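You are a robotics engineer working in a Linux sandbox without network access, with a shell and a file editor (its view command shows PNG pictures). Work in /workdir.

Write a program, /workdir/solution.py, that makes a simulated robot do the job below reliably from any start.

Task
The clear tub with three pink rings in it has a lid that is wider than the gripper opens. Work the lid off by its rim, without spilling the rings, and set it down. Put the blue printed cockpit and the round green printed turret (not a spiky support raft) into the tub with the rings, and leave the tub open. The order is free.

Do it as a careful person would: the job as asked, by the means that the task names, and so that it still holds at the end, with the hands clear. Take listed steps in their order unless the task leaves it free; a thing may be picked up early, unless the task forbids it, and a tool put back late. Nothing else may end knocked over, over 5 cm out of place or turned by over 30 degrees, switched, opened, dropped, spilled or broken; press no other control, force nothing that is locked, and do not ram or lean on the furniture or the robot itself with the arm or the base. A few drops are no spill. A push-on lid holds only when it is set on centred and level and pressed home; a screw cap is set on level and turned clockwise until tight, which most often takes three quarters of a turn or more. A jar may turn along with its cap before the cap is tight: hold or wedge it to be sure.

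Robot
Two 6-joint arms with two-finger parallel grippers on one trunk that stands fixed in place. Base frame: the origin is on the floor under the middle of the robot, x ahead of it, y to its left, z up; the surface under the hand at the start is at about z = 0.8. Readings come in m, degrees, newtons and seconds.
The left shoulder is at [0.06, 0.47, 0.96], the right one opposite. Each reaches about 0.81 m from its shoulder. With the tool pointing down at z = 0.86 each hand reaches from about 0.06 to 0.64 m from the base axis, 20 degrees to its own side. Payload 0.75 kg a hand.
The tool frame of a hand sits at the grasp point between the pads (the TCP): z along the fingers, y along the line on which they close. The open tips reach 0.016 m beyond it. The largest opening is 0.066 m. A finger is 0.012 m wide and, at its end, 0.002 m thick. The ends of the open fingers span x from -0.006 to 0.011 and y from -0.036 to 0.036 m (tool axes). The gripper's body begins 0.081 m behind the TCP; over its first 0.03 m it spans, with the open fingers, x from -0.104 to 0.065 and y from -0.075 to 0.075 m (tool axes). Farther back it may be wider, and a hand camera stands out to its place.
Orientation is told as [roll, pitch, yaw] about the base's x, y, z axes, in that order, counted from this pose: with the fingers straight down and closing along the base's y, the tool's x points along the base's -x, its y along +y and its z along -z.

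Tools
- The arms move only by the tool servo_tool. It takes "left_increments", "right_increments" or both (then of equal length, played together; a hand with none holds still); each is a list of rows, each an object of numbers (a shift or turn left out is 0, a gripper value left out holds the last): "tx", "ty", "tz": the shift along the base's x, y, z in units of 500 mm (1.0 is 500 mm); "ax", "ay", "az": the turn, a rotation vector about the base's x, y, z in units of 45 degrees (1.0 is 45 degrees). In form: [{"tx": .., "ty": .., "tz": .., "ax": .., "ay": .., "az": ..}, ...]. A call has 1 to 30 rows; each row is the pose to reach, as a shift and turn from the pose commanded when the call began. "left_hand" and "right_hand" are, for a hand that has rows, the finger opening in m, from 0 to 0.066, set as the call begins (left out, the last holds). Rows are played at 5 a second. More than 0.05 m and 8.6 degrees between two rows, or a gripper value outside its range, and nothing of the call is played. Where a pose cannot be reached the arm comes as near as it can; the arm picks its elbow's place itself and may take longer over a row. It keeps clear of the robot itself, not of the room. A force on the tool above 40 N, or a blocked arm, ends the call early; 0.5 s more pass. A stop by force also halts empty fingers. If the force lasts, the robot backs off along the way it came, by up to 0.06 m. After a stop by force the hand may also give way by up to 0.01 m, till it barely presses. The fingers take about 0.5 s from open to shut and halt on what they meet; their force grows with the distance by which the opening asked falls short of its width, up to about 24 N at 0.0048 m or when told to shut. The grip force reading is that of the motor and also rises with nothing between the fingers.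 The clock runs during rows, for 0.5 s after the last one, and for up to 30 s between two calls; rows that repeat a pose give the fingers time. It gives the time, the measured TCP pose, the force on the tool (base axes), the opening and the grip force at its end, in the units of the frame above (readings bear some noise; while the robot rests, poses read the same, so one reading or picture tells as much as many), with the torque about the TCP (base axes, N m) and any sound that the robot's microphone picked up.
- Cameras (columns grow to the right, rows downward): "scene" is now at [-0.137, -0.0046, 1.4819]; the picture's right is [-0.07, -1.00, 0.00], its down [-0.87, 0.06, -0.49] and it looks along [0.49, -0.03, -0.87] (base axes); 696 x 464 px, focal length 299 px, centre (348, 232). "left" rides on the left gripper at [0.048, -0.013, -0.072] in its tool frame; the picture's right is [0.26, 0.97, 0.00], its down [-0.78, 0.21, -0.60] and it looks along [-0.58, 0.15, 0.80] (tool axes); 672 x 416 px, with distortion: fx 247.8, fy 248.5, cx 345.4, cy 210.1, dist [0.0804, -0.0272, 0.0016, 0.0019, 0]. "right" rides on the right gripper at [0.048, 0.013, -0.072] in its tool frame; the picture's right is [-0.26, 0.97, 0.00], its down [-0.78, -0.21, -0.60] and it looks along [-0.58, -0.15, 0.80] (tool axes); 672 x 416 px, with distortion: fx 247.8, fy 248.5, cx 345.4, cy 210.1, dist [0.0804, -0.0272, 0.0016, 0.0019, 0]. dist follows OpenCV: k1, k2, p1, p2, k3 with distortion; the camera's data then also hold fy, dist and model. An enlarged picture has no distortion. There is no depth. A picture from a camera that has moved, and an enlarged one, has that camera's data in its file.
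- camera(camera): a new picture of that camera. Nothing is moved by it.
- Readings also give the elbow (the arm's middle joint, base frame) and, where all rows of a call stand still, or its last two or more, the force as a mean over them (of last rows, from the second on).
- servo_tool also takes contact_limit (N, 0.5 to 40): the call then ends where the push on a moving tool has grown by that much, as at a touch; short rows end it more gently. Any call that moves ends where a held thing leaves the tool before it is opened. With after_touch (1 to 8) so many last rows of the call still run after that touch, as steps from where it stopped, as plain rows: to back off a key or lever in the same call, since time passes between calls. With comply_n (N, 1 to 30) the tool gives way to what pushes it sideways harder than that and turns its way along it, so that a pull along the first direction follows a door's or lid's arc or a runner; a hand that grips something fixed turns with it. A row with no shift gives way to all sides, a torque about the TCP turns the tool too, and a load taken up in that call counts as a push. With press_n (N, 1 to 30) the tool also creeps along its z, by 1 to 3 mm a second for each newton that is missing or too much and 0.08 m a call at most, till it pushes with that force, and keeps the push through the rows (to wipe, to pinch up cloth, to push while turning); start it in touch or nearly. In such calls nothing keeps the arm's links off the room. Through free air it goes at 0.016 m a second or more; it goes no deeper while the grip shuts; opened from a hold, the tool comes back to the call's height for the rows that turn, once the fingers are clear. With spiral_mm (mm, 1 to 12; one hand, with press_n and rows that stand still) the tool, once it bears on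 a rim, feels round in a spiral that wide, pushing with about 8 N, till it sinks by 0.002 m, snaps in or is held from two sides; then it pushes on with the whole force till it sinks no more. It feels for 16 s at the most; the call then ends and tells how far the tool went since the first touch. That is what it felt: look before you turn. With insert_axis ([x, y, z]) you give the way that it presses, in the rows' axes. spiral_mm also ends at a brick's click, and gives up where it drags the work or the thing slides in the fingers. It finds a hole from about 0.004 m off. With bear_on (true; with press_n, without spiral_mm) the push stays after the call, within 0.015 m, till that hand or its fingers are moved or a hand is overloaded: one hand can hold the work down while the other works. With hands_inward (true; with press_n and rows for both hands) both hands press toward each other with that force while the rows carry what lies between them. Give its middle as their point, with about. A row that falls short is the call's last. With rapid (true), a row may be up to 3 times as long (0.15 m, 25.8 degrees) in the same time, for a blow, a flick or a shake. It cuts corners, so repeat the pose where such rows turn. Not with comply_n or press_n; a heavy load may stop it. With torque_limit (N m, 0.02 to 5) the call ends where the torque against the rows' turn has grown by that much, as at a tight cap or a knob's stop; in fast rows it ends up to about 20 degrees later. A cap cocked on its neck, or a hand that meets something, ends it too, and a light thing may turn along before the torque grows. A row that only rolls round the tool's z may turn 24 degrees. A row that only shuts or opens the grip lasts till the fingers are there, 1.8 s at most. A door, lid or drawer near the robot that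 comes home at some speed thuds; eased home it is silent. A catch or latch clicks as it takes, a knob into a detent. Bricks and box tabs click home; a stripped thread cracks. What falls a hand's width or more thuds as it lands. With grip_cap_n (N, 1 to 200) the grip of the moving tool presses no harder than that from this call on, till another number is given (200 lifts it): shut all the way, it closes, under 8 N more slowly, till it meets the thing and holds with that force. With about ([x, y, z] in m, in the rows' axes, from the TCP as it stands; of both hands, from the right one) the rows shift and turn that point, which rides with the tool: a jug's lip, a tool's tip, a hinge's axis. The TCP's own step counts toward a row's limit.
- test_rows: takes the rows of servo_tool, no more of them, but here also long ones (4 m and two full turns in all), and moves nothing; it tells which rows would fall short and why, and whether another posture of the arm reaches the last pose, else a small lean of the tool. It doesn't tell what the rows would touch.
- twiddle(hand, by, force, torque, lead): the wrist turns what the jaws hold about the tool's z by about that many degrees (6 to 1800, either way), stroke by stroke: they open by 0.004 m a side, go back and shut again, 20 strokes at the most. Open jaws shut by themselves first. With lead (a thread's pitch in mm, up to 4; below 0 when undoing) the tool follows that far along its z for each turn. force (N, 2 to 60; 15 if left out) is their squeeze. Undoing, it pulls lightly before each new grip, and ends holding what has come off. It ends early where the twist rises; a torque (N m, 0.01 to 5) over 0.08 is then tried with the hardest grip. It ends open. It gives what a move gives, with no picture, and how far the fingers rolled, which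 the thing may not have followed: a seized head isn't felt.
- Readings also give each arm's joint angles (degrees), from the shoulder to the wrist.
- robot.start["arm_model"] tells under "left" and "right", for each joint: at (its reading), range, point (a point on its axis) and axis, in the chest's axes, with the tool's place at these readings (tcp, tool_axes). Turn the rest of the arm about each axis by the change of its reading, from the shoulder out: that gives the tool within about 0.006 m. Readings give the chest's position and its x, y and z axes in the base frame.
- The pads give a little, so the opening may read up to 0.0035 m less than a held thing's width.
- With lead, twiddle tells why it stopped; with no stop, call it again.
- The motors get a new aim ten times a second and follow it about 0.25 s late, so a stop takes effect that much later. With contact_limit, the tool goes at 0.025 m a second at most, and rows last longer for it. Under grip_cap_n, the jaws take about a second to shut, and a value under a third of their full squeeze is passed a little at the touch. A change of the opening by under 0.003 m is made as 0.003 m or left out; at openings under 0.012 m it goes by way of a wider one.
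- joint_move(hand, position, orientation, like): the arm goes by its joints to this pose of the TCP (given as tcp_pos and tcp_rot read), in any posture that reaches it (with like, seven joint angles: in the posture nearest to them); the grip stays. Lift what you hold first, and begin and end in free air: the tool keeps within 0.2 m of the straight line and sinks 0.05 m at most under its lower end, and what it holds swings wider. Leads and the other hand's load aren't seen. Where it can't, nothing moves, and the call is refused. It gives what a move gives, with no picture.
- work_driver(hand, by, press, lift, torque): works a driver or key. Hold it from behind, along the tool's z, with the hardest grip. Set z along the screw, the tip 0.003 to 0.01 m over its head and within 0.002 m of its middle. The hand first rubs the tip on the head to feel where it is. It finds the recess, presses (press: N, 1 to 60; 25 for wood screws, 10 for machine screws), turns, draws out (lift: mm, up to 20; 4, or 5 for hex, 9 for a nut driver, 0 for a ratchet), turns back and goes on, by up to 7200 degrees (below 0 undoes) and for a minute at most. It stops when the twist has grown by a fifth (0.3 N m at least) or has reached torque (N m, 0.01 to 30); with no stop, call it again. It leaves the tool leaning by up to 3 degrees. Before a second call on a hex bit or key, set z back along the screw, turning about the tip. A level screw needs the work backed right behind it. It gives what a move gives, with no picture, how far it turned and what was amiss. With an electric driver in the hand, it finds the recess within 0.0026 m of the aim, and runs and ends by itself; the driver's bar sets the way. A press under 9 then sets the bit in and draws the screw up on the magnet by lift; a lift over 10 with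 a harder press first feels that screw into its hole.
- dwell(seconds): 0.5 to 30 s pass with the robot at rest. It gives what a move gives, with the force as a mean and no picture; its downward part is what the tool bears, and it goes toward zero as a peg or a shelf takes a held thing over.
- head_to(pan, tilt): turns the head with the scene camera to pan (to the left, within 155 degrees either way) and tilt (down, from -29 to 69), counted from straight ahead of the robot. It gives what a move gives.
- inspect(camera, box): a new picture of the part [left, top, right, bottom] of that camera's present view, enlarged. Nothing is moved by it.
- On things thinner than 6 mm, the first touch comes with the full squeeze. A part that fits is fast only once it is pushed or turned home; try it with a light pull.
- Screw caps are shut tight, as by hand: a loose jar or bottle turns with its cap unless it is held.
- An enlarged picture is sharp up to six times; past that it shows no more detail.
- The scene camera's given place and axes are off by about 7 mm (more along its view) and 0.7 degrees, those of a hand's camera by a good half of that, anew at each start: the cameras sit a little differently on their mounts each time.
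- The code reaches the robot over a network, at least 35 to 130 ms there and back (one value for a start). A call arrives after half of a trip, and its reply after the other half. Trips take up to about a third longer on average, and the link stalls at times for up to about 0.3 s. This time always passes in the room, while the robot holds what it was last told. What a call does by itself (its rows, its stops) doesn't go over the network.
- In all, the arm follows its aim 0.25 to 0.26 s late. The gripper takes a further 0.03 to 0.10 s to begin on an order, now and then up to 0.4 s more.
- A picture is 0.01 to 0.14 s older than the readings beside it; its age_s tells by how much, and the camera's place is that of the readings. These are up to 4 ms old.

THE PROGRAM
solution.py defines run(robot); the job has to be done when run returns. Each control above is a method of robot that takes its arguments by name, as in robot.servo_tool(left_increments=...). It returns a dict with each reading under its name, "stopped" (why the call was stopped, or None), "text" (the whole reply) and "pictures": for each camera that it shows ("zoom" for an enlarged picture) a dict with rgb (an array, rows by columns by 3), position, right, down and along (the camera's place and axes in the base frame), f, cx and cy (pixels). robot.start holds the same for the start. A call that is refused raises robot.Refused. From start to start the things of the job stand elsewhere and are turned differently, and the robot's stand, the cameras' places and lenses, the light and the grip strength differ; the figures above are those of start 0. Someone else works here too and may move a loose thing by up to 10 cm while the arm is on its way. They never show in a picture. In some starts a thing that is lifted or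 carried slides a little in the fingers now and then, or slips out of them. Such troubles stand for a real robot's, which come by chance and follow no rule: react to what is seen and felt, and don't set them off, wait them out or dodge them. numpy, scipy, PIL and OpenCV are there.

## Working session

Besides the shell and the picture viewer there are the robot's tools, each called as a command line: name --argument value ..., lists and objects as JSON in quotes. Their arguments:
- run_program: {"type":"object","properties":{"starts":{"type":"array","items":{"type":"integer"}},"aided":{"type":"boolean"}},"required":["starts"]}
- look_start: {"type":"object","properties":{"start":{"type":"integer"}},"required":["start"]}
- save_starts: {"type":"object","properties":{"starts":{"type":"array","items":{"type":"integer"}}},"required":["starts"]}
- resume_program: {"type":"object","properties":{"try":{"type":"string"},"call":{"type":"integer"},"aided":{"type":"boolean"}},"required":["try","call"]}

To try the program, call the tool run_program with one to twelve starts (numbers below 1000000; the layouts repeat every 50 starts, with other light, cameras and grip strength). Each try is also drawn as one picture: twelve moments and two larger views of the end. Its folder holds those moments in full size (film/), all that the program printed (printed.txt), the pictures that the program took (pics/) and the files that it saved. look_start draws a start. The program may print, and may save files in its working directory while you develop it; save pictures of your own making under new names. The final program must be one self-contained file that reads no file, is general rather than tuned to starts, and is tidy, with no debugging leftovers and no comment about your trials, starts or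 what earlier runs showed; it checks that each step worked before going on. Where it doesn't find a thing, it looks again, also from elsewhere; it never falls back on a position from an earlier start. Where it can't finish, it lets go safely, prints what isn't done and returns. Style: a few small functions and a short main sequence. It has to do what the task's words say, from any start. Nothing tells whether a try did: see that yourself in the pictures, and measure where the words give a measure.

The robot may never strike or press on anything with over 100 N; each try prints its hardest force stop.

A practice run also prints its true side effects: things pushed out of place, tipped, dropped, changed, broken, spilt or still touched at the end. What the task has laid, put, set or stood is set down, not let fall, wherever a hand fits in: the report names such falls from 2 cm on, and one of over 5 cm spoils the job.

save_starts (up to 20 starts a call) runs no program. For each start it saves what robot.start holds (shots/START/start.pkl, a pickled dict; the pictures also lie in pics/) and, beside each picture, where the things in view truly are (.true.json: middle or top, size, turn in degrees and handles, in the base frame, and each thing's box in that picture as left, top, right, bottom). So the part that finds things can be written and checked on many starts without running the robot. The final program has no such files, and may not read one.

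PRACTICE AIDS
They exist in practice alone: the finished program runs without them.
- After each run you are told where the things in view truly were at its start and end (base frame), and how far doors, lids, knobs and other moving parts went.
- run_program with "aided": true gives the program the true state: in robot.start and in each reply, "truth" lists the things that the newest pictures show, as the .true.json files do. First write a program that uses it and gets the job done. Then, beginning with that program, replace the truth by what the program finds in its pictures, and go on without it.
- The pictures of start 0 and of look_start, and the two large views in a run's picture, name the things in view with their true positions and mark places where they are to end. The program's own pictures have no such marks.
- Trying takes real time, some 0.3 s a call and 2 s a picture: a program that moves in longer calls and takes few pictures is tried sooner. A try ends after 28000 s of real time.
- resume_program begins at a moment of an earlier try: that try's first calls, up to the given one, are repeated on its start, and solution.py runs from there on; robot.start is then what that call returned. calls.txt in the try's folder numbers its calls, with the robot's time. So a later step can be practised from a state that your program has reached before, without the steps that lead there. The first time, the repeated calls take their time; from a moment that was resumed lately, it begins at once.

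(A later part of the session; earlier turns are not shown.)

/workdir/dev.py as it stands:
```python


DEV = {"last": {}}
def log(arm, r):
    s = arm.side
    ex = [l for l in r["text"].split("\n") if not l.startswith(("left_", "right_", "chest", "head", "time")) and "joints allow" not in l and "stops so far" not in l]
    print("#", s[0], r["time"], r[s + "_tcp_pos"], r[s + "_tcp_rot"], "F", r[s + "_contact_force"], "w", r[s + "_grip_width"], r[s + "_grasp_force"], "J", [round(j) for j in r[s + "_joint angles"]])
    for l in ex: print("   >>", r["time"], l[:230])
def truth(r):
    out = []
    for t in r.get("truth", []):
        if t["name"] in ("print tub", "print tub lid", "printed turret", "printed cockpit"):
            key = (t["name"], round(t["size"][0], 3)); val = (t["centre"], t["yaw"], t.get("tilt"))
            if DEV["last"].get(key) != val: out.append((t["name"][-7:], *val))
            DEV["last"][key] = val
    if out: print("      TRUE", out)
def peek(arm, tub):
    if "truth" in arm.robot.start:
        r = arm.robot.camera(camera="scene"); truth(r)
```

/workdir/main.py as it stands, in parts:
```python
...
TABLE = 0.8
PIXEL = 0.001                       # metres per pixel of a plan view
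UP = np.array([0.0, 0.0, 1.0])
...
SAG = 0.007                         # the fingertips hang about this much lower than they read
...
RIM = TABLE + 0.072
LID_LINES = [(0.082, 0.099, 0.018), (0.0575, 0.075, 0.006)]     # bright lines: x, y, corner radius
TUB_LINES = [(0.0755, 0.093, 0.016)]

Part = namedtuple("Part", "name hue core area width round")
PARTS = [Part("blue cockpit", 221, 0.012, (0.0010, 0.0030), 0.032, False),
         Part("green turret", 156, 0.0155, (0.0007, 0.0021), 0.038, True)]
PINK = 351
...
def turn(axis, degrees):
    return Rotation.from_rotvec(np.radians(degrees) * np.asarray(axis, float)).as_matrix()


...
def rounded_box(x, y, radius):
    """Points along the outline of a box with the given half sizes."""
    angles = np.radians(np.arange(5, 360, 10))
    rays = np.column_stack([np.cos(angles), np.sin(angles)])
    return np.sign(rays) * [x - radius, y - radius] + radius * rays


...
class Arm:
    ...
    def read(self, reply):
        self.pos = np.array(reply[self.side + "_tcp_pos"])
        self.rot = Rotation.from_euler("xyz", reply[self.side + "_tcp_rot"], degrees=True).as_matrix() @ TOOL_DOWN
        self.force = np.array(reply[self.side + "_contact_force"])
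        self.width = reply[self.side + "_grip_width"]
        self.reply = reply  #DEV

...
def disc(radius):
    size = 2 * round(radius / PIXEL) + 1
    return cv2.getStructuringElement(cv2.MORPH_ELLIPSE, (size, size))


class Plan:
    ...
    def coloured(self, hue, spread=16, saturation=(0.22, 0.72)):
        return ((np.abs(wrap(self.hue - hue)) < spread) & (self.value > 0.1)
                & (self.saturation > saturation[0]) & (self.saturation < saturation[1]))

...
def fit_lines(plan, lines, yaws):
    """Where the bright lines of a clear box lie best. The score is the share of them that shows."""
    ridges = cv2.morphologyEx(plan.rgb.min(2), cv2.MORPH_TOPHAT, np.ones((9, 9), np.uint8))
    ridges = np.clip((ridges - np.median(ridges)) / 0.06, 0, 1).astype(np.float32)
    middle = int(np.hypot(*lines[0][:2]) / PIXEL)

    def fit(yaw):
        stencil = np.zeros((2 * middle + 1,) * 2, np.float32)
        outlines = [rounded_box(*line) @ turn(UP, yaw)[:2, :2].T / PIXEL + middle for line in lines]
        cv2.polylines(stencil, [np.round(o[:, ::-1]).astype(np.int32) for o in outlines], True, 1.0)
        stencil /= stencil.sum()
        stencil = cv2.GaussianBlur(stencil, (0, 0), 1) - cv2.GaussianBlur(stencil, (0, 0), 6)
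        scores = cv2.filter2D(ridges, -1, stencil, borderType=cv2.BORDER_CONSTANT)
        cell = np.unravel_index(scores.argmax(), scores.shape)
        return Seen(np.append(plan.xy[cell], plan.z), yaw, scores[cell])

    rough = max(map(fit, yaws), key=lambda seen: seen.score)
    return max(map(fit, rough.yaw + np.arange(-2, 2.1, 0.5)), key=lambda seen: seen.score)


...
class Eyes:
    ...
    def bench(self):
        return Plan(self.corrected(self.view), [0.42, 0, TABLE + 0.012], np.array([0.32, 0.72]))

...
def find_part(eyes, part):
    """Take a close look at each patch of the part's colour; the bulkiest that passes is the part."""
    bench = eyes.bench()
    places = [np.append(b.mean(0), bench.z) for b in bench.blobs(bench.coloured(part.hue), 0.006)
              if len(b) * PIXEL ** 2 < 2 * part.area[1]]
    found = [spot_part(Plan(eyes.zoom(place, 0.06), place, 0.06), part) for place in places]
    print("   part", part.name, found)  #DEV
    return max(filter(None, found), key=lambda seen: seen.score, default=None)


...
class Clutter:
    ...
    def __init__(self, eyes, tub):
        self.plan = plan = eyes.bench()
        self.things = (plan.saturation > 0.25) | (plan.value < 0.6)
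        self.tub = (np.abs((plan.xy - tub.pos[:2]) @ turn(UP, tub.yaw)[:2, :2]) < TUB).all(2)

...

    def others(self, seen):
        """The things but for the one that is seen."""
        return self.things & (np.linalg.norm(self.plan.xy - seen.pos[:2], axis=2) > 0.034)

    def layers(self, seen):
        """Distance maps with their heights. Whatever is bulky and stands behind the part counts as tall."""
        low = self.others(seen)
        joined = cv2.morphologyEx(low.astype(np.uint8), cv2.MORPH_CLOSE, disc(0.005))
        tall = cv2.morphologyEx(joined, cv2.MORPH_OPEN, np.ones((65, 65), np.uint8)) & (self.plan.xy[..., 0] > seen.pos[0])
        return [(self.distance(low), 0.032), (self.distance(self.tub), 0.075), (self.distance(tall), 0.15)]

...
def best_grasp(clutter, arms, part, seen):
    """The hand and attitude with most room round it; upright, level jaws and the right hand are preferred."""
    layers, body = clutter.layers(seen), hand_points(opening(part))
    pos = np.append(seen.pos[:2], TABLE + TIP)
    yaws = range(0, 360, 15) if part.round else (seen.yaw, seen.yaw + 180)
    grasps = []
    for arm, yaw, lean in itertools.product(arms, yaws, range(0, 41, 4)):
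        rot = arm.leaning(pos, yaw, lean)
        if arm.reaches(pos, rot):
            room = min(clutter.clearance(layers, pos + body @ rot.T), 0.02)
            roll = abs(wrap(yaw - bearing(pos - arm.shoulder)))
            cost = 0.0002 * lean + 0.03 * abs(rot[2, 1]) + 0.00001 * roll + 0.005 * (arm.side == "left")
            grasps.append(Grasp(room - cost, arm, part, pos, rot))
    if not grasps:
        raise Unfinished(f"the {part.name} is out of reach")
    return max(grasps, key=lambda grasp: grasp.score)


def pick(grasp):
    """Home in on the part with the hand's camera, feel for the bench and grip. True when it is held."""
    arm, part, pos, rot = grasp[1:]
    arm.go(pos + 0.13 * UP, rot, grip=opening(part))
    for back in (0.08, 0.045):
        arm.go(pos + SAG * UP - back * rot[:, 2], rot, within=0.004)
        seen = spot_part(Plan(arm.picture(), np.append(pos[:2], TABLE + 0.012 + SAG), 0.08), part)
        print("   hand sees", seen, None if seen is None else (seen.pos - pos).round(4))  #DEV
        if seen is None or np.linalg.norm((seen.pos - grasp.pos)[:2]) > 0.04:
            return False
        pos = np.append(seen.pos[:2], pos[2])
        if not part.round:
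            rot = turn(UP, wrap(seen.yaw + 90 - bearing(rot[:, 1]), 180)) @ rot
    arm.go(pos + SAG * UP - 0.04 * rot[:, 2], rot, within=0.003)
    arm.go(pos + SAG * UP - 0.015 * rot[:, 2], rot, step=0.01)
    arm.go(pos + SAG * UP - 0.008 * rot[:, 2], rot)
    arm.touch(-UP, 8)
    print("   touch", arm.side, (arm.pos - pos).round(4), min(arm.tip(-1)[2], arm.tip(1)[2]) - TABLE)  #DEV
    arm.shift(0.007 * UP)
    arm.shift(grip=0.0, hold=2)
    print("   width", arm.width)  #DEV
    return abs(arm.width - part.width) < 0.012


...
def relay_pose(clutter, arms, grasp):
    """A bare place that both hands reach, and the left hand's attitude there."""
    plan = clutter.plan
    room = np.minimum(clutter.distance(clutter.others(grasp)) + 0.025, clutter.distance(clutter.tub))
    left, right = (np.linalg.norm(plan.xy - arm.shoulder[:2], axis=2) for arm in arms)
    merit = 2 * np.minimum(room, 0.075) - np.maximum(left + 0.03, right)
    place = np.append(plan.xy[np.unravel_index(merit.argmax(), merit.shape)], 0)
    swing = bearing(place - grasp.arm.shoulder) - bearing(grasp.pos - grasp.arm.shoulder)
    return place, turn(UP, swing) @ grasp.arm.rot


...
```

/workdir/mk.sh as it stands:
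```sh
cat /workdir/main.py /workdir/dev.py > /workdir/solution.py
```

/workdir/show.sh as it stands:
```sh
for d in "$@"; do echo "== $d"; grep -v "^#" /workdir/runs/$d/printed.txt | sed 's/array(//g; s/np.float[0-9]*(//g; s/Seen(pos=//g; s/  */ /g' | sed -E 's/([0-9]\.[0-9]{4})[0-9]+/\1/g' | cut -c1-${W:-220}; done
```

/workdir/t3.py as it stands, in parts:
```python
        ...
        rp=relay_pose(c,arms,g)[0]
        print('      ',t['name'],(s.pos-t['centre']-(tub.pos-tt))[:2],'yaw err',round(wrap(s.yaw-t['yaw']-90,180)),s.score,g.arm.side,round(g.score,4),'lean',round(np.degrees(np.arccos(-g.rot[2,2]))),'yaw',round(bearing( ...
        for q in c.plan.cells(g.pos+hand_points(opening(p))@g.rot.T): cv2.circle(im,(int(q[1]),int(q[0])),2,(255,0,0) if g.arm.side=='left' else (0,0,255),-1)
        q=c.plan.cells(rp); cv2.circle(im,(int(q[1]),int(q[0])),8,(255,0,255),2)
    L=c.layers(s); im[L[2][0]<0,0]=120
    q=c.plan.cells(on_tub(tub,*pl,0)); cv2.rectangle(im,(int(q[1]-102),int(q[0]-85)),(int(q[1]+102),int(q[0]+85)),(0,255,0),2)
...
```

```bash
cd /workdir; python3 - <<'E'
s=open('main.py').read()
def rep(a,b,n=1):
    global s
    assert s.count(a)>=1,a
    s=s.replace(a,b)
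rep("[(0.082, 0.099, 0.018), (0.0575, 0.075, 0.006)]","[(0.0835, 0.101, 0.018), (0.0587, 0.0765, 0.006)]")
rep("    def fit(yaw):\n","    def fit(yaw, scale=1.0):\n")
rep("rounded_box(*line) @ turn(UP, yaw)[:2, :2].T / PIXEL + middle","scale * rounded_box(*line) @ turn(UP, yaw)[:2, :2].T / PIXEL + middle")
rep("cv2.GaussianBlur(stencil, (0, 0), 1) - cv2.GaussianBlur(stencil, (0, 0), 6)","cv2.GaussianBlur(stencil, (0, 0), 1.2) - cv2.GaussianBlur(stencil, (0, 0), 7)")
rep("    return max(map(fit, rough.yaw + np.arange(-2, 2.1, 0.5)), key=lambda seen: seen.score)",
"    return max((fit(rough.yaw + more, scale) for more in np.arange(-2, 2.1, 0.5) for scale in (0.98, 1, 1.02)),\n               key=lambda seen: seen.score)")
rep('"name hue core area width round"','"name hue core area width waist round"')
rep("0.032, False)","0.032, 0.011, False)"); rep("0.038, True)","0.038, 0.005, True)")
rep("places = [np.append(b.mean(0), bench.z) for","places = [np.append(b.mean(0), TABLE + part.waist) for")
rep("TABLE + 0.012 + SAG), 0.08)","TABLE + part.waist + SAG), 0.08)")
rep('''    def others(self, seen):
        """The things but for the one that is seen."""
        return self.things & (np.linalg.norm(self.plan.xy - seen.pos[:2], axis=2) > 0.034)

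    def layers(self, seen):''','''    def others(self, part, pos):
        """The things other than the part that lies at pos."""
        own = self.plan.coloured(part.hue) & (np.linalg.norm(self.plan.xy - pos[:2], axis=2) < 0.038)
        return self.things & (cv2.dilate(own.astype(np.uint8), disc(0.008)) == 0)

    def layers(self, part, pos):''')
rep("low = self.others(seen)","low = self.others(part, pos)")
rep("> seen.pos[0])","> pos[0])")
rep("clutter.layers(seen)","clutter.layers(part, seen.pos)")
rep("clutter.others(grasp)","clutter.others(grasp.part, grasp.pos)")
open('main.py','w').write(s)
t=open('t3.py').read()
t=t.replace("np.arccos(-g.rot[2,2])","np.arccos(min(1,-g.rot[2,2]))").replace("c.layers(s)","c.layers(p,s.pos)")
open('t3.py','w').write(t)
E
./mk.sh; python3 t3.py | grep -v "^   tub\|^   part\|^   lid"
```

```text
runs/012_start0/data.pkl err [-0.004  0.018] 0.0 0.3678741 open-score 0.31276762 1.252793312072754
       printed cockpit [-0.0033  0.0003] yaw err 0 1913 left 0.0095 lean 12 yaw -81 relay [0.207 0.016] 1.6866834163665771
       printed turret [-0.0035  0.0014] yaw err -81 1321 left 0.0149 lean 0 yaw -45 relay [0.207 0.016] 2.0221784114837646
runs/012_start10/data.pkl err [-0.005  0.007] 0.0 0.38301212 open-score 0.25123683 1.2095775604248047
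       printed cockpit [-0.002  -0.0029] yaw err -2 1871 left -0.0042 lean 0 yaw -74 relay [0.337 0.017] 1.6124558448791504
       printed turret [-0.0044 -0.0007] yaw err 76 1173 right -0.0027 lean 24 yaw 45 relay [0.337 0.001] 1.934356689453125
runs/012_start11/data.pkl err [-0.001 -0.016] 0.5 0.34324643 open-score 0.24572286 1.1974458694458008
       printed cockpit [-0.0057  0.0019] yaw err -3 1912 left 0.0144 lean 0 yaw -41 relay [0.24  0.016] 1.6377801895141602
       printed turret [-0.0038  0.0019] yaw err -32 1147 right 0.0198 lean 0 yaw 75 relay [0.24  0.016] 1.976210117340088
runs/012_start13/data.pkl err [ 0.011 -0.003] -0.5 0.37413627 open-score 0.28974864 1.24587082862854
       printed cockpit [0.0002 0.0021] yaw err -7 2296 left -0.0164 lean 20 yaw -109 relay [0.324 0.019] 1.7035701274871826
       printed turret [-0.      0.0021] yaw err 62 1274 left -0.016 lean 40 yaw 171 relay [0.324 0.019] 2.0558433532714844
runs/012_start14/data.pkl err [-0.014 -0.01 ] -0.5 0.35954925 open-score 0.26763156 1.2618556022644043
       printed cockpit [0.0045 0.0088] yaw err 3 1370 left -0.0008 lean 0 yaw 18 relay [0.229 0.016] 1.6768608093261719
       printed turret [0.0015 0.002 ] yaw err 66 1306 right 0.0141 lean 0 yaw -165 relay [0.229 0.016] 2.0220789909362793
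runs/012_start17/data.pkl err [-0.008 -0.003] 0.5 0.34603512 open-score 0.22617207 1.2269048690795898
       printed cockpit [-0.0044 -0.0042] yaw err -1 1916 left 0.0146 lean 0 yaw -84 relay [0.285 0.017] 1.6434099674224854
       printed turret [-0.0036 -0.0013] yaw err -34 1112 right 0.0186 lean 0 yaw -90 relay [0.285 0.017] 1.9939537048339844
runs/012_start2/data.pkl err [ 0.016 -0.007] -0.5 0.363711 open-score 0.25794193 1.311295747756958
       printed cockpit [-0.0027  0.0028] yaw err 2 1977 left 0.0149 lean 0 yaw -59 relay [0.307 0.017] 1.7735822200775146
       printed turret [0.0011 0.0034] yaw err 46 1422 left 0.015 lean 0 yaw -30 relay [0.307 0.017] 2.107069492340088
runs/012_start4/data.pkl err [-0.001 -0.006] 0.0 0.39535004 open-score 0.2444225 1.193530559539795
       printed cockpit [-0.0031 -0.0013] yaw err -1 1897 left 0.0089 lean 12 yaw -91 relay [0.291 0.061] 1.5932197570800781
       printed turret [-0.0048 -0.004 ] yaw err 69 1415 left 0.01 lean 0 yaw -90 relay [0.265 0.017] 1.9289910793304443
runs/012_start6/data.pkl err [0.02  0.001] 0.0 0.38945743 open-score 0.32333696 1.2224583625793457
       printed cockpit [-0.0058  0.0038] yaw err 0 1798 left 0.0145 lean 0 yaw -5 relay [0.359 0.018] 1.6503534317016602
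       printed turret [-0.0034  0.0045] yaw err -87 1151 left 0.015 lean 0 yaw -45 relay [0.354 0.013] 1.9901635646820068
runs/012_start7/data.pkl err [0.002 0.001] 0.0 0.39013833 open-score 0.23265941 1.26967453956604
       printed cockpit [-0.0039  0.0008] yaw err -2 1758 left -0.0073 lean 0 yaw -29 relay [0.294 0.017] 1.7454700469970703
       printed turret [-0.004   0.0009] yaw err -53 1060 left 0.0139 lean 0 yaw -30 relay [0.294 0.017] 2.100856065750122
runs/012_start8/data.pkl err [-0.002 -0.003] 0.5 0.35720494 open-score 0.2182173 1.2972934246063232
       printed cockpit [-0.0052  0.0012] yaw err 5 1782 left 0.0142 lean 0 yaw -123 relay [0.289 0.017] 1.7248318195343018
       printed turret [-0.0012  0.0004] yaw err 88 1475 left -0.0298 lean 40 yaw 172 relay [0.289 0.017] 2.0620124340057373
runs/012_start9/data.pkl err [ 0.01  -0.015] 0.0 0.3880272 open-score 0.31941482 1.2909574508666992
       printed cockpit [-0.002   0.0023] yaw err -1 1846 left 0.012 lean 4 yaw 3 relay [0.29  0.017] 1.755084753036499
       printed turret [-0.0025  0.003 ] yaw err 43 1164 right 0.0194 lean 0 yaw 0 relay [0.301 0.017] 2.1148767471313477
```

View /tmp/m.png

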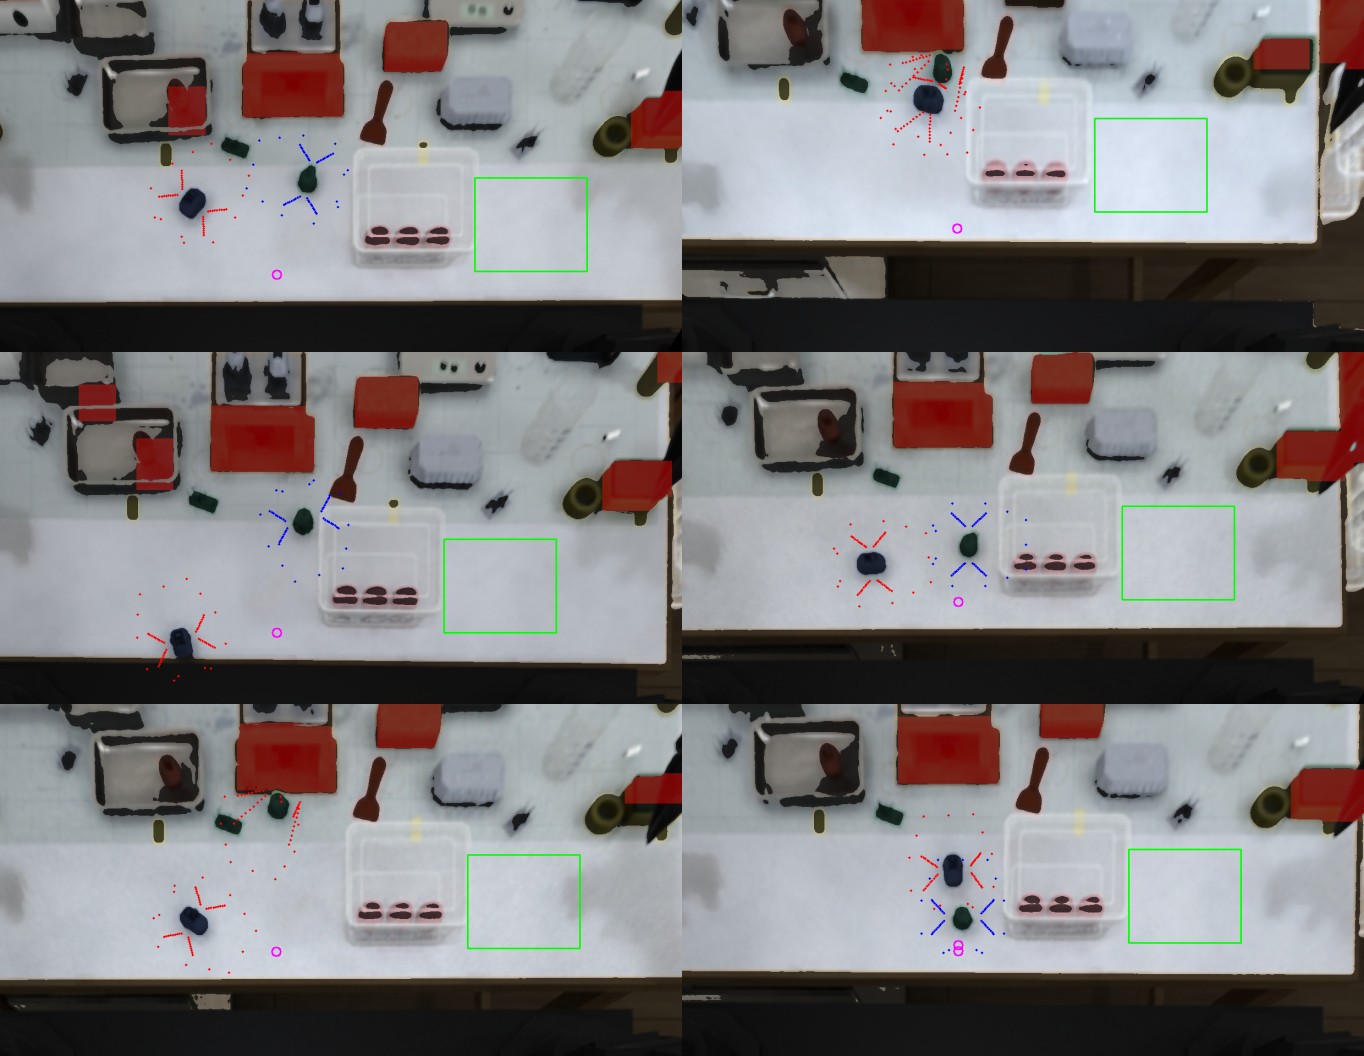

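```bash
cd /workdir; python3 - <<'E'
s=open('main.py').read()
def rep(a,b,n=1):
    global s
    assert s.count(a)>=1,a
    s=s.replace(a,b)
rep("""        tall = cv2.morphologyEx(joined, cv2.MORPH_OPEN, np.ones((65, 65), np.uint8)) & (self.plan.xy[..., 0] > pos[0])
""","""        tall = cv2.dilate(cv2.erode(joined, np.ones((81, 81), np.uint8)), np.ones((57, 57), np.uint8))
        tall &= self.plan.xy[..., 0] > pos[0]
""")
rep("(plan.value < 0.6)","(plan.value < 0.55)")
open('main.py','w').write(s)
E
./mk.sh; python3 t3.py | grep "start\(13\|8\|10\)" -A5 | grep printed
```

```text
       printed cockpit [-0.002  -0.0029] yaw err -2 1871 left -0.0042 lean 0 yaw -74 relay [0.337 0.017] 1.7399868965148926
       printed turret [-0.0044 -0.0007] yaw err 76 1173 right -0.0007 lean 24 yaw 45 relay [0.337 0.001] 2.0843303203582764
       printed cockpit [0.0002 0.0021] yaw err -7 2296 left -0.0164 lean 20 yaw -109 relay [0.324 0.019] 1.726884126663208
       printed turret [-0.      0.0021] yaw err 62 1274 left -0.016 lean 40 yaw 171 relay [0.324 0.019] 2.0870461463928223
       printed cockpit [-0.0052  0.0012] yaw err 5 1782 left 0.0142 lean 0 yaw -123 relay [0.289 0.017] 1.7007818222045898
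       printed turret [-0.0012  0.0004] yaw err 88 1475 right -0.0218 lean 40 yaw 172 relay [0.289 0.017] 2.0742709636688232
```

run_program --starts '[0,9]' --aided true

```text
start 0: the program ran to its end; ended at 256 s after 191 calls; force stops 0; side effects: none; picture: runs/013_start0/film.png
truly, at the start (base frame, m): print tub middle [0.33, -0.1, 0.836], turned -90.0 degrees; printed cockpit middle [0.375, 0.044, 0.812], turned -170.0 degrees; printed turret middle [0.401, 0.211, 0.814], turned -140.0 degrees; print tub lid middle [0.33, -0.1, 0.87], turned -90.0 degrees; printed collar middle [0.293, -0.101, 0.825], turned -91.0 degrees; printed collar middle [0.293, -0.153, 0.825], turned -91.0 degrees; printed collar middle [0.294, -0.049, 0.825], turned -91.0 degrees; cockpit print middle [0.59, 0.07, 0.918], turned -90.0 degrees; turret print middle [0.59, 0.132, 0.921], turned -90.0 degrees; support raft middle [0.485, 0.205, 0.81], turned -110.0 degrees; loaded build plate middle [0.59, 0.1, 0.856], turned -90.0 degrees; support raft middle [0.485, -0.325, 0.812], turned -50.0 degrees; plastic scraper middle [0.548, -0.06, 0.803], turned -15.0 degrees; printed hull middle [0.55, -0.23, 0.815], turned -90.0 degrees; printed cockpit middle [0.57, 0.31, 0.814], turned -70.0 degrees
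truly, at the end (base frame, m): print tub middle [0.354, -0.136, 0.836], turned -117.0 degrees; printed cockpit middle [0.375, 0.044, 0.812], turned -170.0 degrees; printed turret middle [0.401, 0.211, 0.814], turned -140.0 degrees; masking tape middle [0.49, -0.475, 0.809], turned -90.0 degrees; support raft middle [0.485, -0.325, 0.812], turned -50.0 degrees; sponge middle [0.51, -0.56, 0.816]; printed collar middle [0.297, -0.166, 0.825], turned -119.0 degrees; print tub lid middle [0.354, -0.138, 0.869], turned -117.0 degrees; beaker middle [0.59, -0.4, 0.845], turned -90.0 degrees; printed collar middle [0.323, -0.12, 0.825], turned -119.0 degrees; steel parts tray middle [0.57, 0.35, 0.81], turned -88.0 degrees; printed collar middle [0.52, 0.66, 0.813], turned -50.0 degrees; printed cockpit middle [0.57, 0.31, 0.814], turned -70.0 degrees; support raft middle [0.485, 0.205, 0.81], turned -110.0 degrees; stirring bar middle [0.61, -0.53, 0.805], turned -70.0 degrees; printed hull middle [0.55, -0.23, 0.815], turned -90.0 degrees
truly, parts that move: kitchen scale tare button slides from 0 (shut) to 2 (open) mm: -0 at the start, -0 to -0 on the way, -0 at the end
F [-16.0, -10.6, 9.5] w 0.0555 0.1 J [18, 15, 0, 146, 107, 52, -149]
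   A [ 0.3455 -0.2193  0.8408] B [ 0.2924 -0.2047  0.8481]
# r 234.8 [0.3171, -0.2247, 0.8542] [21.8, -58.0, 55.9] F [-15.5, -11.2, 7.5] w 0.0555 0.0 J [18, 15, 0, 144, 104, 53, -144]
   A [ 0.3455 -0.2181  0.8409] B [ 0.293  -0.2037  0.8518]
# r 235.8 [0.3185, -0.2232, 0.8555] [27.9, -57.5, 50.7] F [-16.6, -12.0, 9.8] w 0.0552 0.0 J [17, 16, 0, 143, 102, 55, -140]
   A [ 0.346  -0.2162  0.841 ] B [ 0.2945 -0.2022  0.8548]
# r 237.0 [0.3193, -0.2232, 0.8571] [33.7, -56.0, 46.0] F [-12.8, -10.8, 8.9] w 0.0552 0.0 J [16, 17, 0, 142, 99, 57, -136]
   A [ 0.3459 -0.2159  0.8411] B [ 0.2952 -0.2023  0.8582]
# r 238.0 [0.3205, -0.2222, 0.8584] [39.3, -54.6, 41.2] F [-17.1, -13.6, 8.6] w 0.0552 0.1 J [16, 18, 0, 141, 98, 58, -132]
   A [ 0.3462 -0.2146  0.8411] B [ 0.2966 -0.2012  0.8614]
# r 239.0 [0.3213, -0.2221, 0.8599] [44.3, -52.8, 36.9] F [-15.5, -9.9, 7.7] w 0.0555 0.0 J [15, 19, 0, 140, 96, 60, -128]
   A [ 0.3462 -0.2143  0.8413] B [ 0.2976 -0.2011  0.8647]
# r 240.0 [0.3232, -0.222, 0.8607] [49.1, -51.0, 33.1] F [-17.7, -12.6, 9.5] w 0.0549 0.0 J [14, 20, 0, 138, 94, 62, -125]
   A [ 0.3467 -0.2137  0.8411] B [ 0.3001 -0.2012  0.8672]
# r 241.0 [0.324, -0.2218, 0.8621] [52.9, -48.8, 30.7] F [-16.7, -12.2, 7.6] w 0.0552 0.0 J [14, 21, 0, 137, 92, 64, -121]
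   A [ 0.3465 -0.213   0.8412] B [ 0.301  -0.2013  0.8702]
# r 242.0 [0.3239, -0.2214, 0.8624] [56.7, -46.8, 27.8] F [-17.9, -11.1, 8.0] w 0.0558 0.1 J [13, 22, 0, 136, 92, 66, -118]
   A [ 0.3455 -0.2122  0.8404] B [ 0.3011 -0.201   0.8723]
   popped False toe 6 sag 0.014
# r 243.0 [0.3249, -0.2207, 0.856] [49.0, -50.7, 33.8] F [5.8, -6.7, -6.4] w 0.0552 0.0 J [14, 21, 0, 138, 94, 62, -125]
# r 244.4 [0.3118, -0.2576, 0.8548] [48.7, -51.1, 33.7] F [9.2, 3.5, -10.4] w 0.0561 0.0 J [7, 20, 0, 142, 89, 64, -128]
# l 245.8 [0.4243, -0.0057, 0.8355] [-1.7, -49.1, -109.2] F [18.5, -16.7, -7.5] w 0.0561 0.1 J [39, 51, 0, 66, 56, 60, -100]
Not done: the lid did not come off
# l 247.5 [0.4279, -0.0085, 0.995] [-2.9, -49.2, -108.3] F [-3.5, 2.6, -8.6] w 0.0561 0.0 J [38, 42, 0, 52, 49, 75, -80]
# l 251.1 [0.2852, 0.4458, 1.0901] [1.7, -0.5, -8.2] F [10.4, -3.0, 5.8] w 0.066 0.1 J [8, -25, 0, 109, -2, 96, -1]
# r 252.7 [0.3099, -0.2593, 0.9954] [49.2, -50.7, 33.4] F [-2.2, 2.8, -10.2] w 0.0561 0.0 J [7, -8, 0, 137, 74, 70, -92]
# r 255.5 [0.2813, -0.4483, 1.0709] [-0.2, -0.4, 7.4] F [-9.3, -2.2, -9.8] w 0.066 0.1 J [6, -26, 0, 113, 0, 92, -2]

start 9: the program ran to its end; ended at 254 s after 183 calls; force stops 0; side effects: none; picture: runs/013_start9/film.png
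truly, at the start (base frame, m): print tub middle [0.38, -0.15, 0.836], turned -90.0 degrees; printed cockpit middle [0.429, 0.038, 0.812], turned -86.0 degrees; printed turret middle [0.344, 0.021, 0.814], turned -38.0 degrees; print tub lid middle [0.38, -0.15, 0.87], turned -90.0 degrees; printed collar middle [0.343, -0.203, 0.825], turned -91.0 degrees; printed collar middle [0.343, -0.151, 0.825], turned -91.0 degrees; printed collar middle [0.344, -0.099, 0.825], turned -91.0 degrees; support raft middle [0.535, -0.375, 0.812], turned -50.0 degrees; printed hull middle [0.6, -0.28, 0.815], turned -90.0 degrees; support raft middle [0.535, 0.155, 0.81], turned -110.0 degrees; cockpit print middle [0.64, 0.02, 0.918], turned -90.0 degrees; turret print middle [0.64, 0.082, 0.921], turned -90.0 degrees; plastic scraper middle [0.598, -0.109, 0.803], turned -15.0 degrees; loaded build plate middle [0.64, 0.05, 0.856], turned -90.0 degrees; beaker middle [0.64, -0.45, 0.845], turned -90.0 degrees; masking tape middle [0.54, -0.525, 0.809], turned -90.0 degrees
truly, at the end (base frame, m): print tub middle [0.377, -0.164, 0.836], turned -71.0 degrees; printed cockpit middle [0.429, 0.038, 0.812], turned -86.0 degrees; printed turret middle [0.344, 0.021, 0.814], turned -38.0 degrees; printed collar middle [0.358, -0.225, 0.825], turned -74.0 degrees; print tub lid middle [0.387, -0.159, 0.873], turned -69.0 degrees; support raft middle [0.535, -0.375, 0.812], turned -50.0 degrees; printed collar middle [0.341, -0.175, 0.825], turned -71.0 degrees; masking tape middle [0.54, -0.525, 0.809], turned -90.0 degrees; printed collar middle [0.323, -0.125, 0.825], turned -68.0 degrees; sponge middle [0.56, -0.61, 0.816]; beaker middle [0.64, -0.45, 0.845], turned -90.0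 degrees; printed collar middle [0.57, 0.61, 0.813], turned -50.0 degrees; printed hull middle [0.6, -0.28, 0.815], turned -90.0 degrees
truly, parts that move: kitchen scale tare button slides from 0 (shut) to 2 (open) mm: -0 at the start, -0 to -0 on the way, -0 at the end
0, 103, 57, 79, -139]
# r 228.2 [0.4134, -0.2753, 0.8514] [-0.3, -59.8, 112.7] F [5.1, 1.3, -9.6] w 0.056 0.0 J [5, 34, 0, 103, 57, 79, -139]
# r 231.5 [0.4147, -0.2712, 0.8525] [-0.8, -59.3, 112.4] F [16.0, -7.4, -8.0] w 0.056 0.1 J [5, 34, 0, 104, 58, 78, -139]
# r 232.3 [0.4159, -0.2702, 0.8526] [-0.8, -59.2, 111.9] F [17.2, -9.4, -7.6] w 0.0559 0.1 J [5, 34, 0, 104, 58, 77, -139]
# r 233.2 [0.4164, -0.2699, 0.8527] [-0.8, -59.1, 111.7] F [20.8, -11.0, -8.1] w 0.0559 0.0 J [6, 34, 0, 104, 58, 77, -138]
# r 234.2 [0.416, -0.2691, 0.8551] [5.7, -58.8, 104.9] F [-2.7, -11.7, -6.7] w 0.0563 0.1 J [6, 34, 0, 103, 58, 78, -134]
   A [ 0.4374 -0.2468  0.8454] B [ 0.3845 -0.2659  0.8483]
# r 235.3 [0.4163, -0.2657, 0.8621] [10.0, -58.8, 101.9] F [-7.6, -12.5, -0.2] w 0.0562 0.4 J [6, 34, 0, 102, 57, 80, -131]
   A [ 0.437  -0.2433  0.8514] B [ 0.3846 -0.2629  0.8565]
# r 236.4 [0.4179, -0.2634, 0.8678] [15.0, -58.5, 97.6] F [-10.9, -15.2, 3.3] w 0.0562 0.3 J [7, 34, 0, 100, 56, 81, -127]
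   A [ 0.4381 -0.2411  0.8559] B [ 0.386  -0.2606  0.8635]
# r 237.4 [0.4196, -0.262, 0.8699] [21.9, -57.6, 91.4] F [-10.1, -17.8, 3.5] w 0.0562 0.4 J [7, 35, 0, 98, 55, 83, -122]
   A [ 0.4392 -0.2401  0.8563] B [ 0.3875 -0.2591  0.8676]
# r 238.5 [0.4208, -0.2607, 0.8704] [27.8, -56.6, 86.2] F [-10.0, -17.5, 3.2] w 0.0562 0.8 J [7, 36, 0, 96, 55, 85, -119]
   A [ 0.4397 -0.2391  0.8554] B [ 0.3886 -0.2577  0.8698]
# r 239.5 [0.4219, -0.2596, 0.8725] [33.3, -55.4, 81.4] F [-8.6, -19.5, 4.8] w 0.0562 1.0 J [7, 37, 0, 94, 54, 87, -115]
   A [ 0.44   -0.2384  0.8561] B [ 0.3897 -0.2564  0.8737]
   popped False toe 6 sag 0.014
# r 240.6 [0.4199, -0.2598, 0.8623] [22.3, -57.4, 91.4] F [22.0, -17.6, -1.1] w 0.0562 0.5 J [7, 36, 0, 97, 55, 83, -123]
# r 242.0 [0.4184, -0.281, 0.8671] [22.5, -58.5, 93.2] F [-13.4, -0.5, 2.3] w 0.056 0.0 J [5, 36, 0, 97, 53, 86, -125]
# l 243.5 [0.3615, -0.0118, 0.8369] [-0.2, -48.5, -73.7] F [8.9, -14.0, -9.5] w 0.056 0.1 J [52, 33, 0, 102, 94, 16, -108]
Not done: the lid did not come off
# l 245.1 [0.3633, -0.0135, 0.9931] [-1.1, -48.1, -73.0] F [-1.3, -1.4, -8.9] w 0.056 0.1 J [52, 18, 0, 92, 35, 29, -46]
# l 248.6 [0.2821, 0.4463, 1.0829] [0.6, -1.2, -6.5] F [1.9, -0.6, -8.4] w 0.066 0.0 J [7, -26, 0, 111, -1, 94, 0]
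# r 250.0 [0.4208, -0.2835, 0.9868] [25.3, -58.3, 91.0] F [-1.1, 1.1, -8.9] w 0.056 0.0 J [4, 24, 0, 91, 53, 98, -110]
# r 253.8 [0.2821, -0.4477, 1.0706] [-1.3, 2.1, 7.8] F [1.6, -1.9, -9.4] w 0.066 0.1 J [7, -24, 0, 112, -1, 94, -1]
```

```bash
cd /workdir; sed -n 1,48p runs/013_start0/printed.txt | cut -c1-150; echo; ./show.sh 013_start0 013_start9 | grep -v "^ A" | cut -c1-150
```

```text
# l 4.1 [0.2811, 0.4467, 1.0662] [-0.9, 0.2, -5.3] F [11.7, -1.9, 6.6] w 0.066 0.0 J [5, -26, 0, 114, 1, 92, 0]
# r 6.7 [0.2798, -0.4483, 1.0634] [0.8, 0.5, 5.4] F [10.2, 0.8, 7.1] w 0.066 0.0 J [5, -26, 0, 114, 1, 92, 0]
      TRUE [('int tub', [0.33, -0.1, 0.836], -90.0, 0), ('cockpit', [0.375, 0.044, 0.812], -170.0, 0), (' turret', [0.401, 0.211, 0.814], -140.0, 0), 
   tub Seen(pos=array([ 0.326, -0.082,  0.874]), yaw=np.float64(0.0), score=np.float32(0.39133573))
   lid place (np.float64(-5.551115123125783e-17), np.float64(-0.23))
   tub Seen(pos=array([ 0.326, -0.082,  0.874]), yaw=np.float64(0.0), score=np.float32(0.38957095))
# l 12.3 [0.3378, 0.082, 0.9785] [-1.3, -49.7, -88.8] F [-11.3, 9.2, -1.4] w 0.0561 0.2 J [40, 8, 0, 110, 60, 43, -88]
# l 13.7 [0.3445, 0.0674, 0.8797] [1.0, -50.9, -91.2] F [3.4, -1.0, 4.6] w 0.0561 0.0 J [41, 21, 0, 114, 82, 36, -116]
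# l 14.6 [0.3408, 0.0704, 0.8537] [-0.1, -50.1, -89.8] F [1.6, 0.3, 4.5] w 0.0561 0.0 J [41, 24, 0, 115, 86, 35, -122]
# r 18.0 [0.3088, -0.2412, 0.9817] [2.3, -60.4, 93.3] F [-11.3, -3.4, -1.9] w 0.0561 0.0 J [12, -5, 0, 132, 69, 68, -121]
# r 19.4 [0.3205, -0.2355, 0.8773] [-2.1, -60.4, 97.8] F [5.3, 0.1, 3.8] w 0.0561 0.1 J [12, 14, 0, 135, 80, 61, -147]
# r 20.2 [0.3139, -0.236, 0.8531] [-0.1, -60.0, 95.5] F [4.6, -0.1, 4.3] w 0.0561 0.1 J [13, 18, 0, 137, 83, 60, -151]
   now Seen(pos=array([ 0.326, -0.082,  0.874]), yaw=np.float64(0.0), score=np.float32(0.4232919))
   tips off [-0.007  0.017] 0.07800000000000001
# l 22.7 [0.3432, 0.0291, 0.8498] [-1.2, -49.4, -88.9] F [-9.5, 11.7, 4.3] w 0.0561 0.0 J [46, 29, 0, 107, 82, 33, -113]
# l 23.5 [0.3464, 0.0258, 0.8526] [0.0, -49.9, -90.1] F [-9.9, 9.9, 5.4] w 0.0561 0.1 J [46, 29, 0, 106, 83, 33, -114]
# l 24.7 [0.3486, 0.0033, 0.8553] [0.0, -50.0, -89.8] F [-10.2, 13.3, 4.3] w 0.0561 0.1 J [47, 31, 0, 102, 80, 32, -109]
# r 25.5 [0.3165, -0.2272, 0.8487] [1.3, -59.8, 94.5] F [-10.4, -4.4, 6.1] w 0.0561 0.0 J [14, 20, 0, 135, 84, 59, -151]
# r 26.3 [0.3212, -0.2242, 0.8506] [0.4, -59.9, 95.0] F [-9.8, -3.8, 5.1] w 0.0561 0.1 J [15, 20, 0, 135, 84, 59, -150]
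# r 29.5 [0.323, -0.223, 0.8503] [0.6, -59.8, 94.6] F [-6.2, -7.5, 3.9] w 0.0558 0.3 J [15, 20, 0, 134, 84, 59, -150]
# r 30.3 [0.3234, -0.2206, 0.8504] [0.7, -59.8, 94.1] F [-10.8, -12.0, 6.3] w 0.0555 0.1 J [16, 20, 0, 134, 85, 58, -150]
# r 31.1 [0.3237, -0.2186, 0.8503] [0.8, -59.7, 93.8] F [-9.4, -13.8, 8.0] w 0.0555 0.1 J [16, 20, 0, 134, 85, 58, -149]
# r 31.9 [0.3248, -0.2169, 0.8506] [0.9, -59.7, 93.6] F [-12.7, -16.2, 7.8] w 0.0552 0.1 J [16, 20, 0, 134, 86, 58, -149]
# r 33.1 [0.326, -0.2148, 0.8516] [7.3, -60.0, 87.8] F [-13.1, -13.8, 8.9] w 0.0552 0.0 J [16, 21, 0, 133, 84, 59, -145]
   A [ 0.352  -0.199   0.8419] B [ 0.297  -0.203   0.8454]
# r 34.2 [0.3269, -0.213, 0.853] [13.9, -59.6, 82.0] F [-14.0, -16.0, 10.1] w 0.0552 0.0 J [16, 21, 0, 131, 82, 60, -140]
   A [ 0.3523 -0.1973  0.8418] B [ 0.2976 -0.2011  0.8485]
# r 35.2 [0.3272, -0.2128, 0.8547] [20.9, -58.8, 75.8] F [-14.3, -16.7, 8.2] w 0.0552 0.1 J [16, 22, 0, 130, 80, 62, -136]
   A [ 0.3519 -0.1972  0.8419] B [ 0.2977 -0.2008  0.8521]
# r 36.2 [0.3284, -0.2123, 0.856] [27.1, -58.1, 70.9] F [-13.9, -16.6, 9.2] w 0.0549 0.1 J [16, 23, 0, 128, 79, 64, -132]
   A [ 0.352  -0.1965  0.8419] B [ 0.2989 -0.2005  0.8551]
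# r 37.2 [0.3295, -0.2117, 0.8576] [32.9, -56.9, 66.1] F [-13.8, -17.2, 10.1] w 0.0549 0.1 J [15, 24, 0, 127, 77, 66, -128]
   A [ 0.3522 -0.1958  0.8421] B [ 0.3    -0.2     0.8584]
# r 38.3 [0.3304, -0.2113, 0.8589] [38.9, -55.4, 61.1] F [-13.4, -17.5, 9.8] w 0.0546 0.1 J [15, 25, 0, 125, 76, 68, -124]
   A [ 0.352  -0.1954  0.8421] B [ 0.3011 -0.1996  0.8616]
# r 39.3 [0.3313, -0.2109, 0.86] [44.1, -53.3, 56.7] F [-15.4, -18.3, 9.1] w 0.0546 0.0 J [15, 26, 0, 124, 75, 69, -120]
   A [ 0.3518 -0.1951  0.8418] B [ 0.3023 -0.1991  0.8645]
# r 40.3 [0.3324, -0.2107, 0.8612] [48.8, -51.3, 52.9] F [-15.1, -17.6, 10.0] w 0.0549 0.0 J [15, 27, 0, 122, 74, 71, -116]
   A [ 0.3519 -0.1949  0.8417] B [ 0.3036 -0.1988  0.8675]
# r 41.3 [0.3336, -0.2107, 0.8625] [53.0, -49.3, 49.8] F [-14.0, -18.0, 10.0] w 0.0546 0.0 J [14, 28, 0, 121, 73, 73, -113]
   A [ 0.3518 -0.1949  0.842 ] B [ 0.3053 -0.1989  0.8704]
# r 42.4 [0.3341, -0.2105, 0.8628] [56.9, -47.2, 46.8] F [-14.2, -16.7, 9.5] w 0.0552 0.2 J [14, 29, 0, 120, 73, 75, -110]
   A [ 0.3513 -0.1946  0.8412] B [ 0.3061 -0.1987  0.8726]
   popped False toe 5.5 sag 0.014
# r 43.4 [0.334, -0.2107, 0.8549] [49.3, -51.1, 52.9] F [10.3, -9.2, -2.8] w 0.0549 0.0 J [15, 28, 0, 122, 74, 71, -117]
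# r 44.8 [0.3315, -0.2458, 0.8537] [49.4, -51.5, 53.1] F [11.6, 3.3, -9.6] w 0.0561 0.1 J [9, 28, 0, 124, 69, 74, -120]
# l 46.2 [0.3482, 0.0454, 0.8426] [-0.8, -49.1, -89.3] F [10.0, -11.7, -8.3] w 0.0561 0.0 J [43, 29, 0, 109, 84, 34, -117]
# l 47.8 [0.3498, 0.0435, 0.9964] [-1.9, -48.8, -88.5] F [-2.0, 0.5, -8.9] w 0.0561 0.1 J [43, 13, 0, 99, 53, 44, -78]

== 013_start0
 TRUE [('int tub', [0.33, -0.1, 0.836], -90.0, 0), ('cockpit', [0.375, 0.044, 0.812], -170.0, 0), (' turret', [0.401, 0.211, 0.814], -140.0, 0), ('tub
 tub [ 0.326, -0.082, 0.874]), yaw=0.0), score=0.3913))
 lid place (-5.5511e-17), -0.23))
 tub [ 0.326, -0.082, 0.874]), yaw=0.0), score=0.3895))
 now [ 0.326, -0.082, 0.874]), yaw=0.0), score=0.4232))
 tips off [-0.007 0.017] 0.0780
 popped False toe 5.5 sag 0.014
 TRUE [('int tub', [0.335, -0.111, 0.836], -94.0, 0), ('tub lid', [0.335, -0.111, 0.87], -94.0, 0)]
 tub [ 0.338, -0.109, 0.874]), yaw=-3.5), score=0.4013))
 now [ 0.338, -0.109, 0.874]), yaw=-3.5), score=0.4383))
 tips off [ 5.0000e-04 -2.7755e-17] 0.0790
 popped False toe 8.5 sag 0.014
 TRUE [('int tub', [0.34, -0.119, 0.836], -100.0, 0), ('tub lid', [0.34, -0.119, 0.87], -100.0, 0)]
 tub [ 0.343, -0.118, 0.874]), yaw=-10.0), score=0.4166))
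 now [ 0.343, -0.118, 0.874]), yaw=-10.0), score=0.4352))
 tips off [-0.0065 -0.001 ] 0.0749
 popped False toe 3 sag 0.014
 TRUE [('int tub', [0.347, -0.127, 0.836], -108.0, 0), ('tub lid', [0.347, -0.127, 0.87], -108.0, 0)]
 tub [ 0.356, -0.124, 0.874]), yaw=-17.5), score=0.4113))
 now [ 0.356, -0.124, 0.874]), yaw=-17.5), score=0.4380))
 tips off [0. 0.] 0.0760
 >> 181.2 heard: pop
 >> 182.0 heard: snap
 popped False toe 11 sag 0.014
 TRUE [('int tub', [0.346, -0.132, 0.836], -110.0, 0), ('tub lid', [0.346, -0.133, 0.869], -111.0, 0)]
 tub [ 0.355, -0.131, 0.874]), yaw=-20.5), score=0.4206))
 now [ 0.355, -0.131, 0.874]), yaw=-20.5), score=0.4399))
 tips off [-0.0055 0.004 ] 0.0670
 popped False toe 6 sag 0.014
Not done: the lid did not come off
== 013_start9
 TRUE [('int tub', [0.38, -0.15, 0.836], -90.0, 0), ('cockpit', [0.429, 0.038, 0.812], -86.0, 0), (' turret', [0.344, 0.021, 0.814], -38.0, 0), ('tub 
 tub [ 0.39 , -0.165, 0.874]), yaw=0.0), score=0.4020))
 lid place (-5.5511e-17), -0.23))
 tub [ 0.39 , -0.165, 0.874]), yaw=0.0), score=0.4041))
 now [ 0.39 , -0.165, 0.874]), yaw=0.0), score=0.4517))
 tips off [ 0.0115 -0.023 ] 0.0790
 >> 34.2 heard: pop
 popped False toe 5.5 sag 0.014
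 TRUE [('int tub', [0.383, -0.153, 0.836], -89.0, 0), ('tub lid', [0.384, -0.158, 0.869], -89.0, 0)]
 tub [ 0.383, -0.15 , 0.874]), yaw=0.5), score=0.4001))
 now [ 0.383, -0.15 , 0.874]), yaw=0.5), score=0.4574))
 tips off [0. 0.003] 0.0780
 popped False toe 8.5 sag 0.014
 TRUE [('int tub', [0.389, -0.16, 0.836], -85.0, 0), ('tub lid', [0.396, -0.159, 0.873], -84.0, 3)]
 tub [ 0.397, -0.152, 0.874]), yaw=6.0), score=0.3332))
 now [ 0.397, -0.152, 0.874]), yaw=6.0), score=0.3575))
 tips off [ 0.0015 -0.001 ] 0.0790
 popped False toe 3 sag 0.014
 TRUE [('int tub', [0.387, -0.16, 0.836], -82.0, 0), ('tub lid', [0.396, -0.161, 0.873], -81.0, 3)]
 tub [ 0.396, -0.153, 0.874]), yaw=9.5), score=0.3335))
 now [ 0.396, -0.152, 0.874]), yaw=9.5), score=0.3448))
 popped False toe 11 sag 0.014
 TRUE [('int tub', [0.381, -0.164, 0.836], -76.0, 0), ('tub lid', [0.391, -0.159, 0.873], -74.0, 3)]
 tub [ 0.39 , -0.152, 0.874]), yaw=16.5), score=0.3278))
 now [ 0.39 , -0.152, 0.874]), yaw=16.0), score=0.3486))
 popped False toe 6 sag 0.014
Not done: the lid did not come off
```

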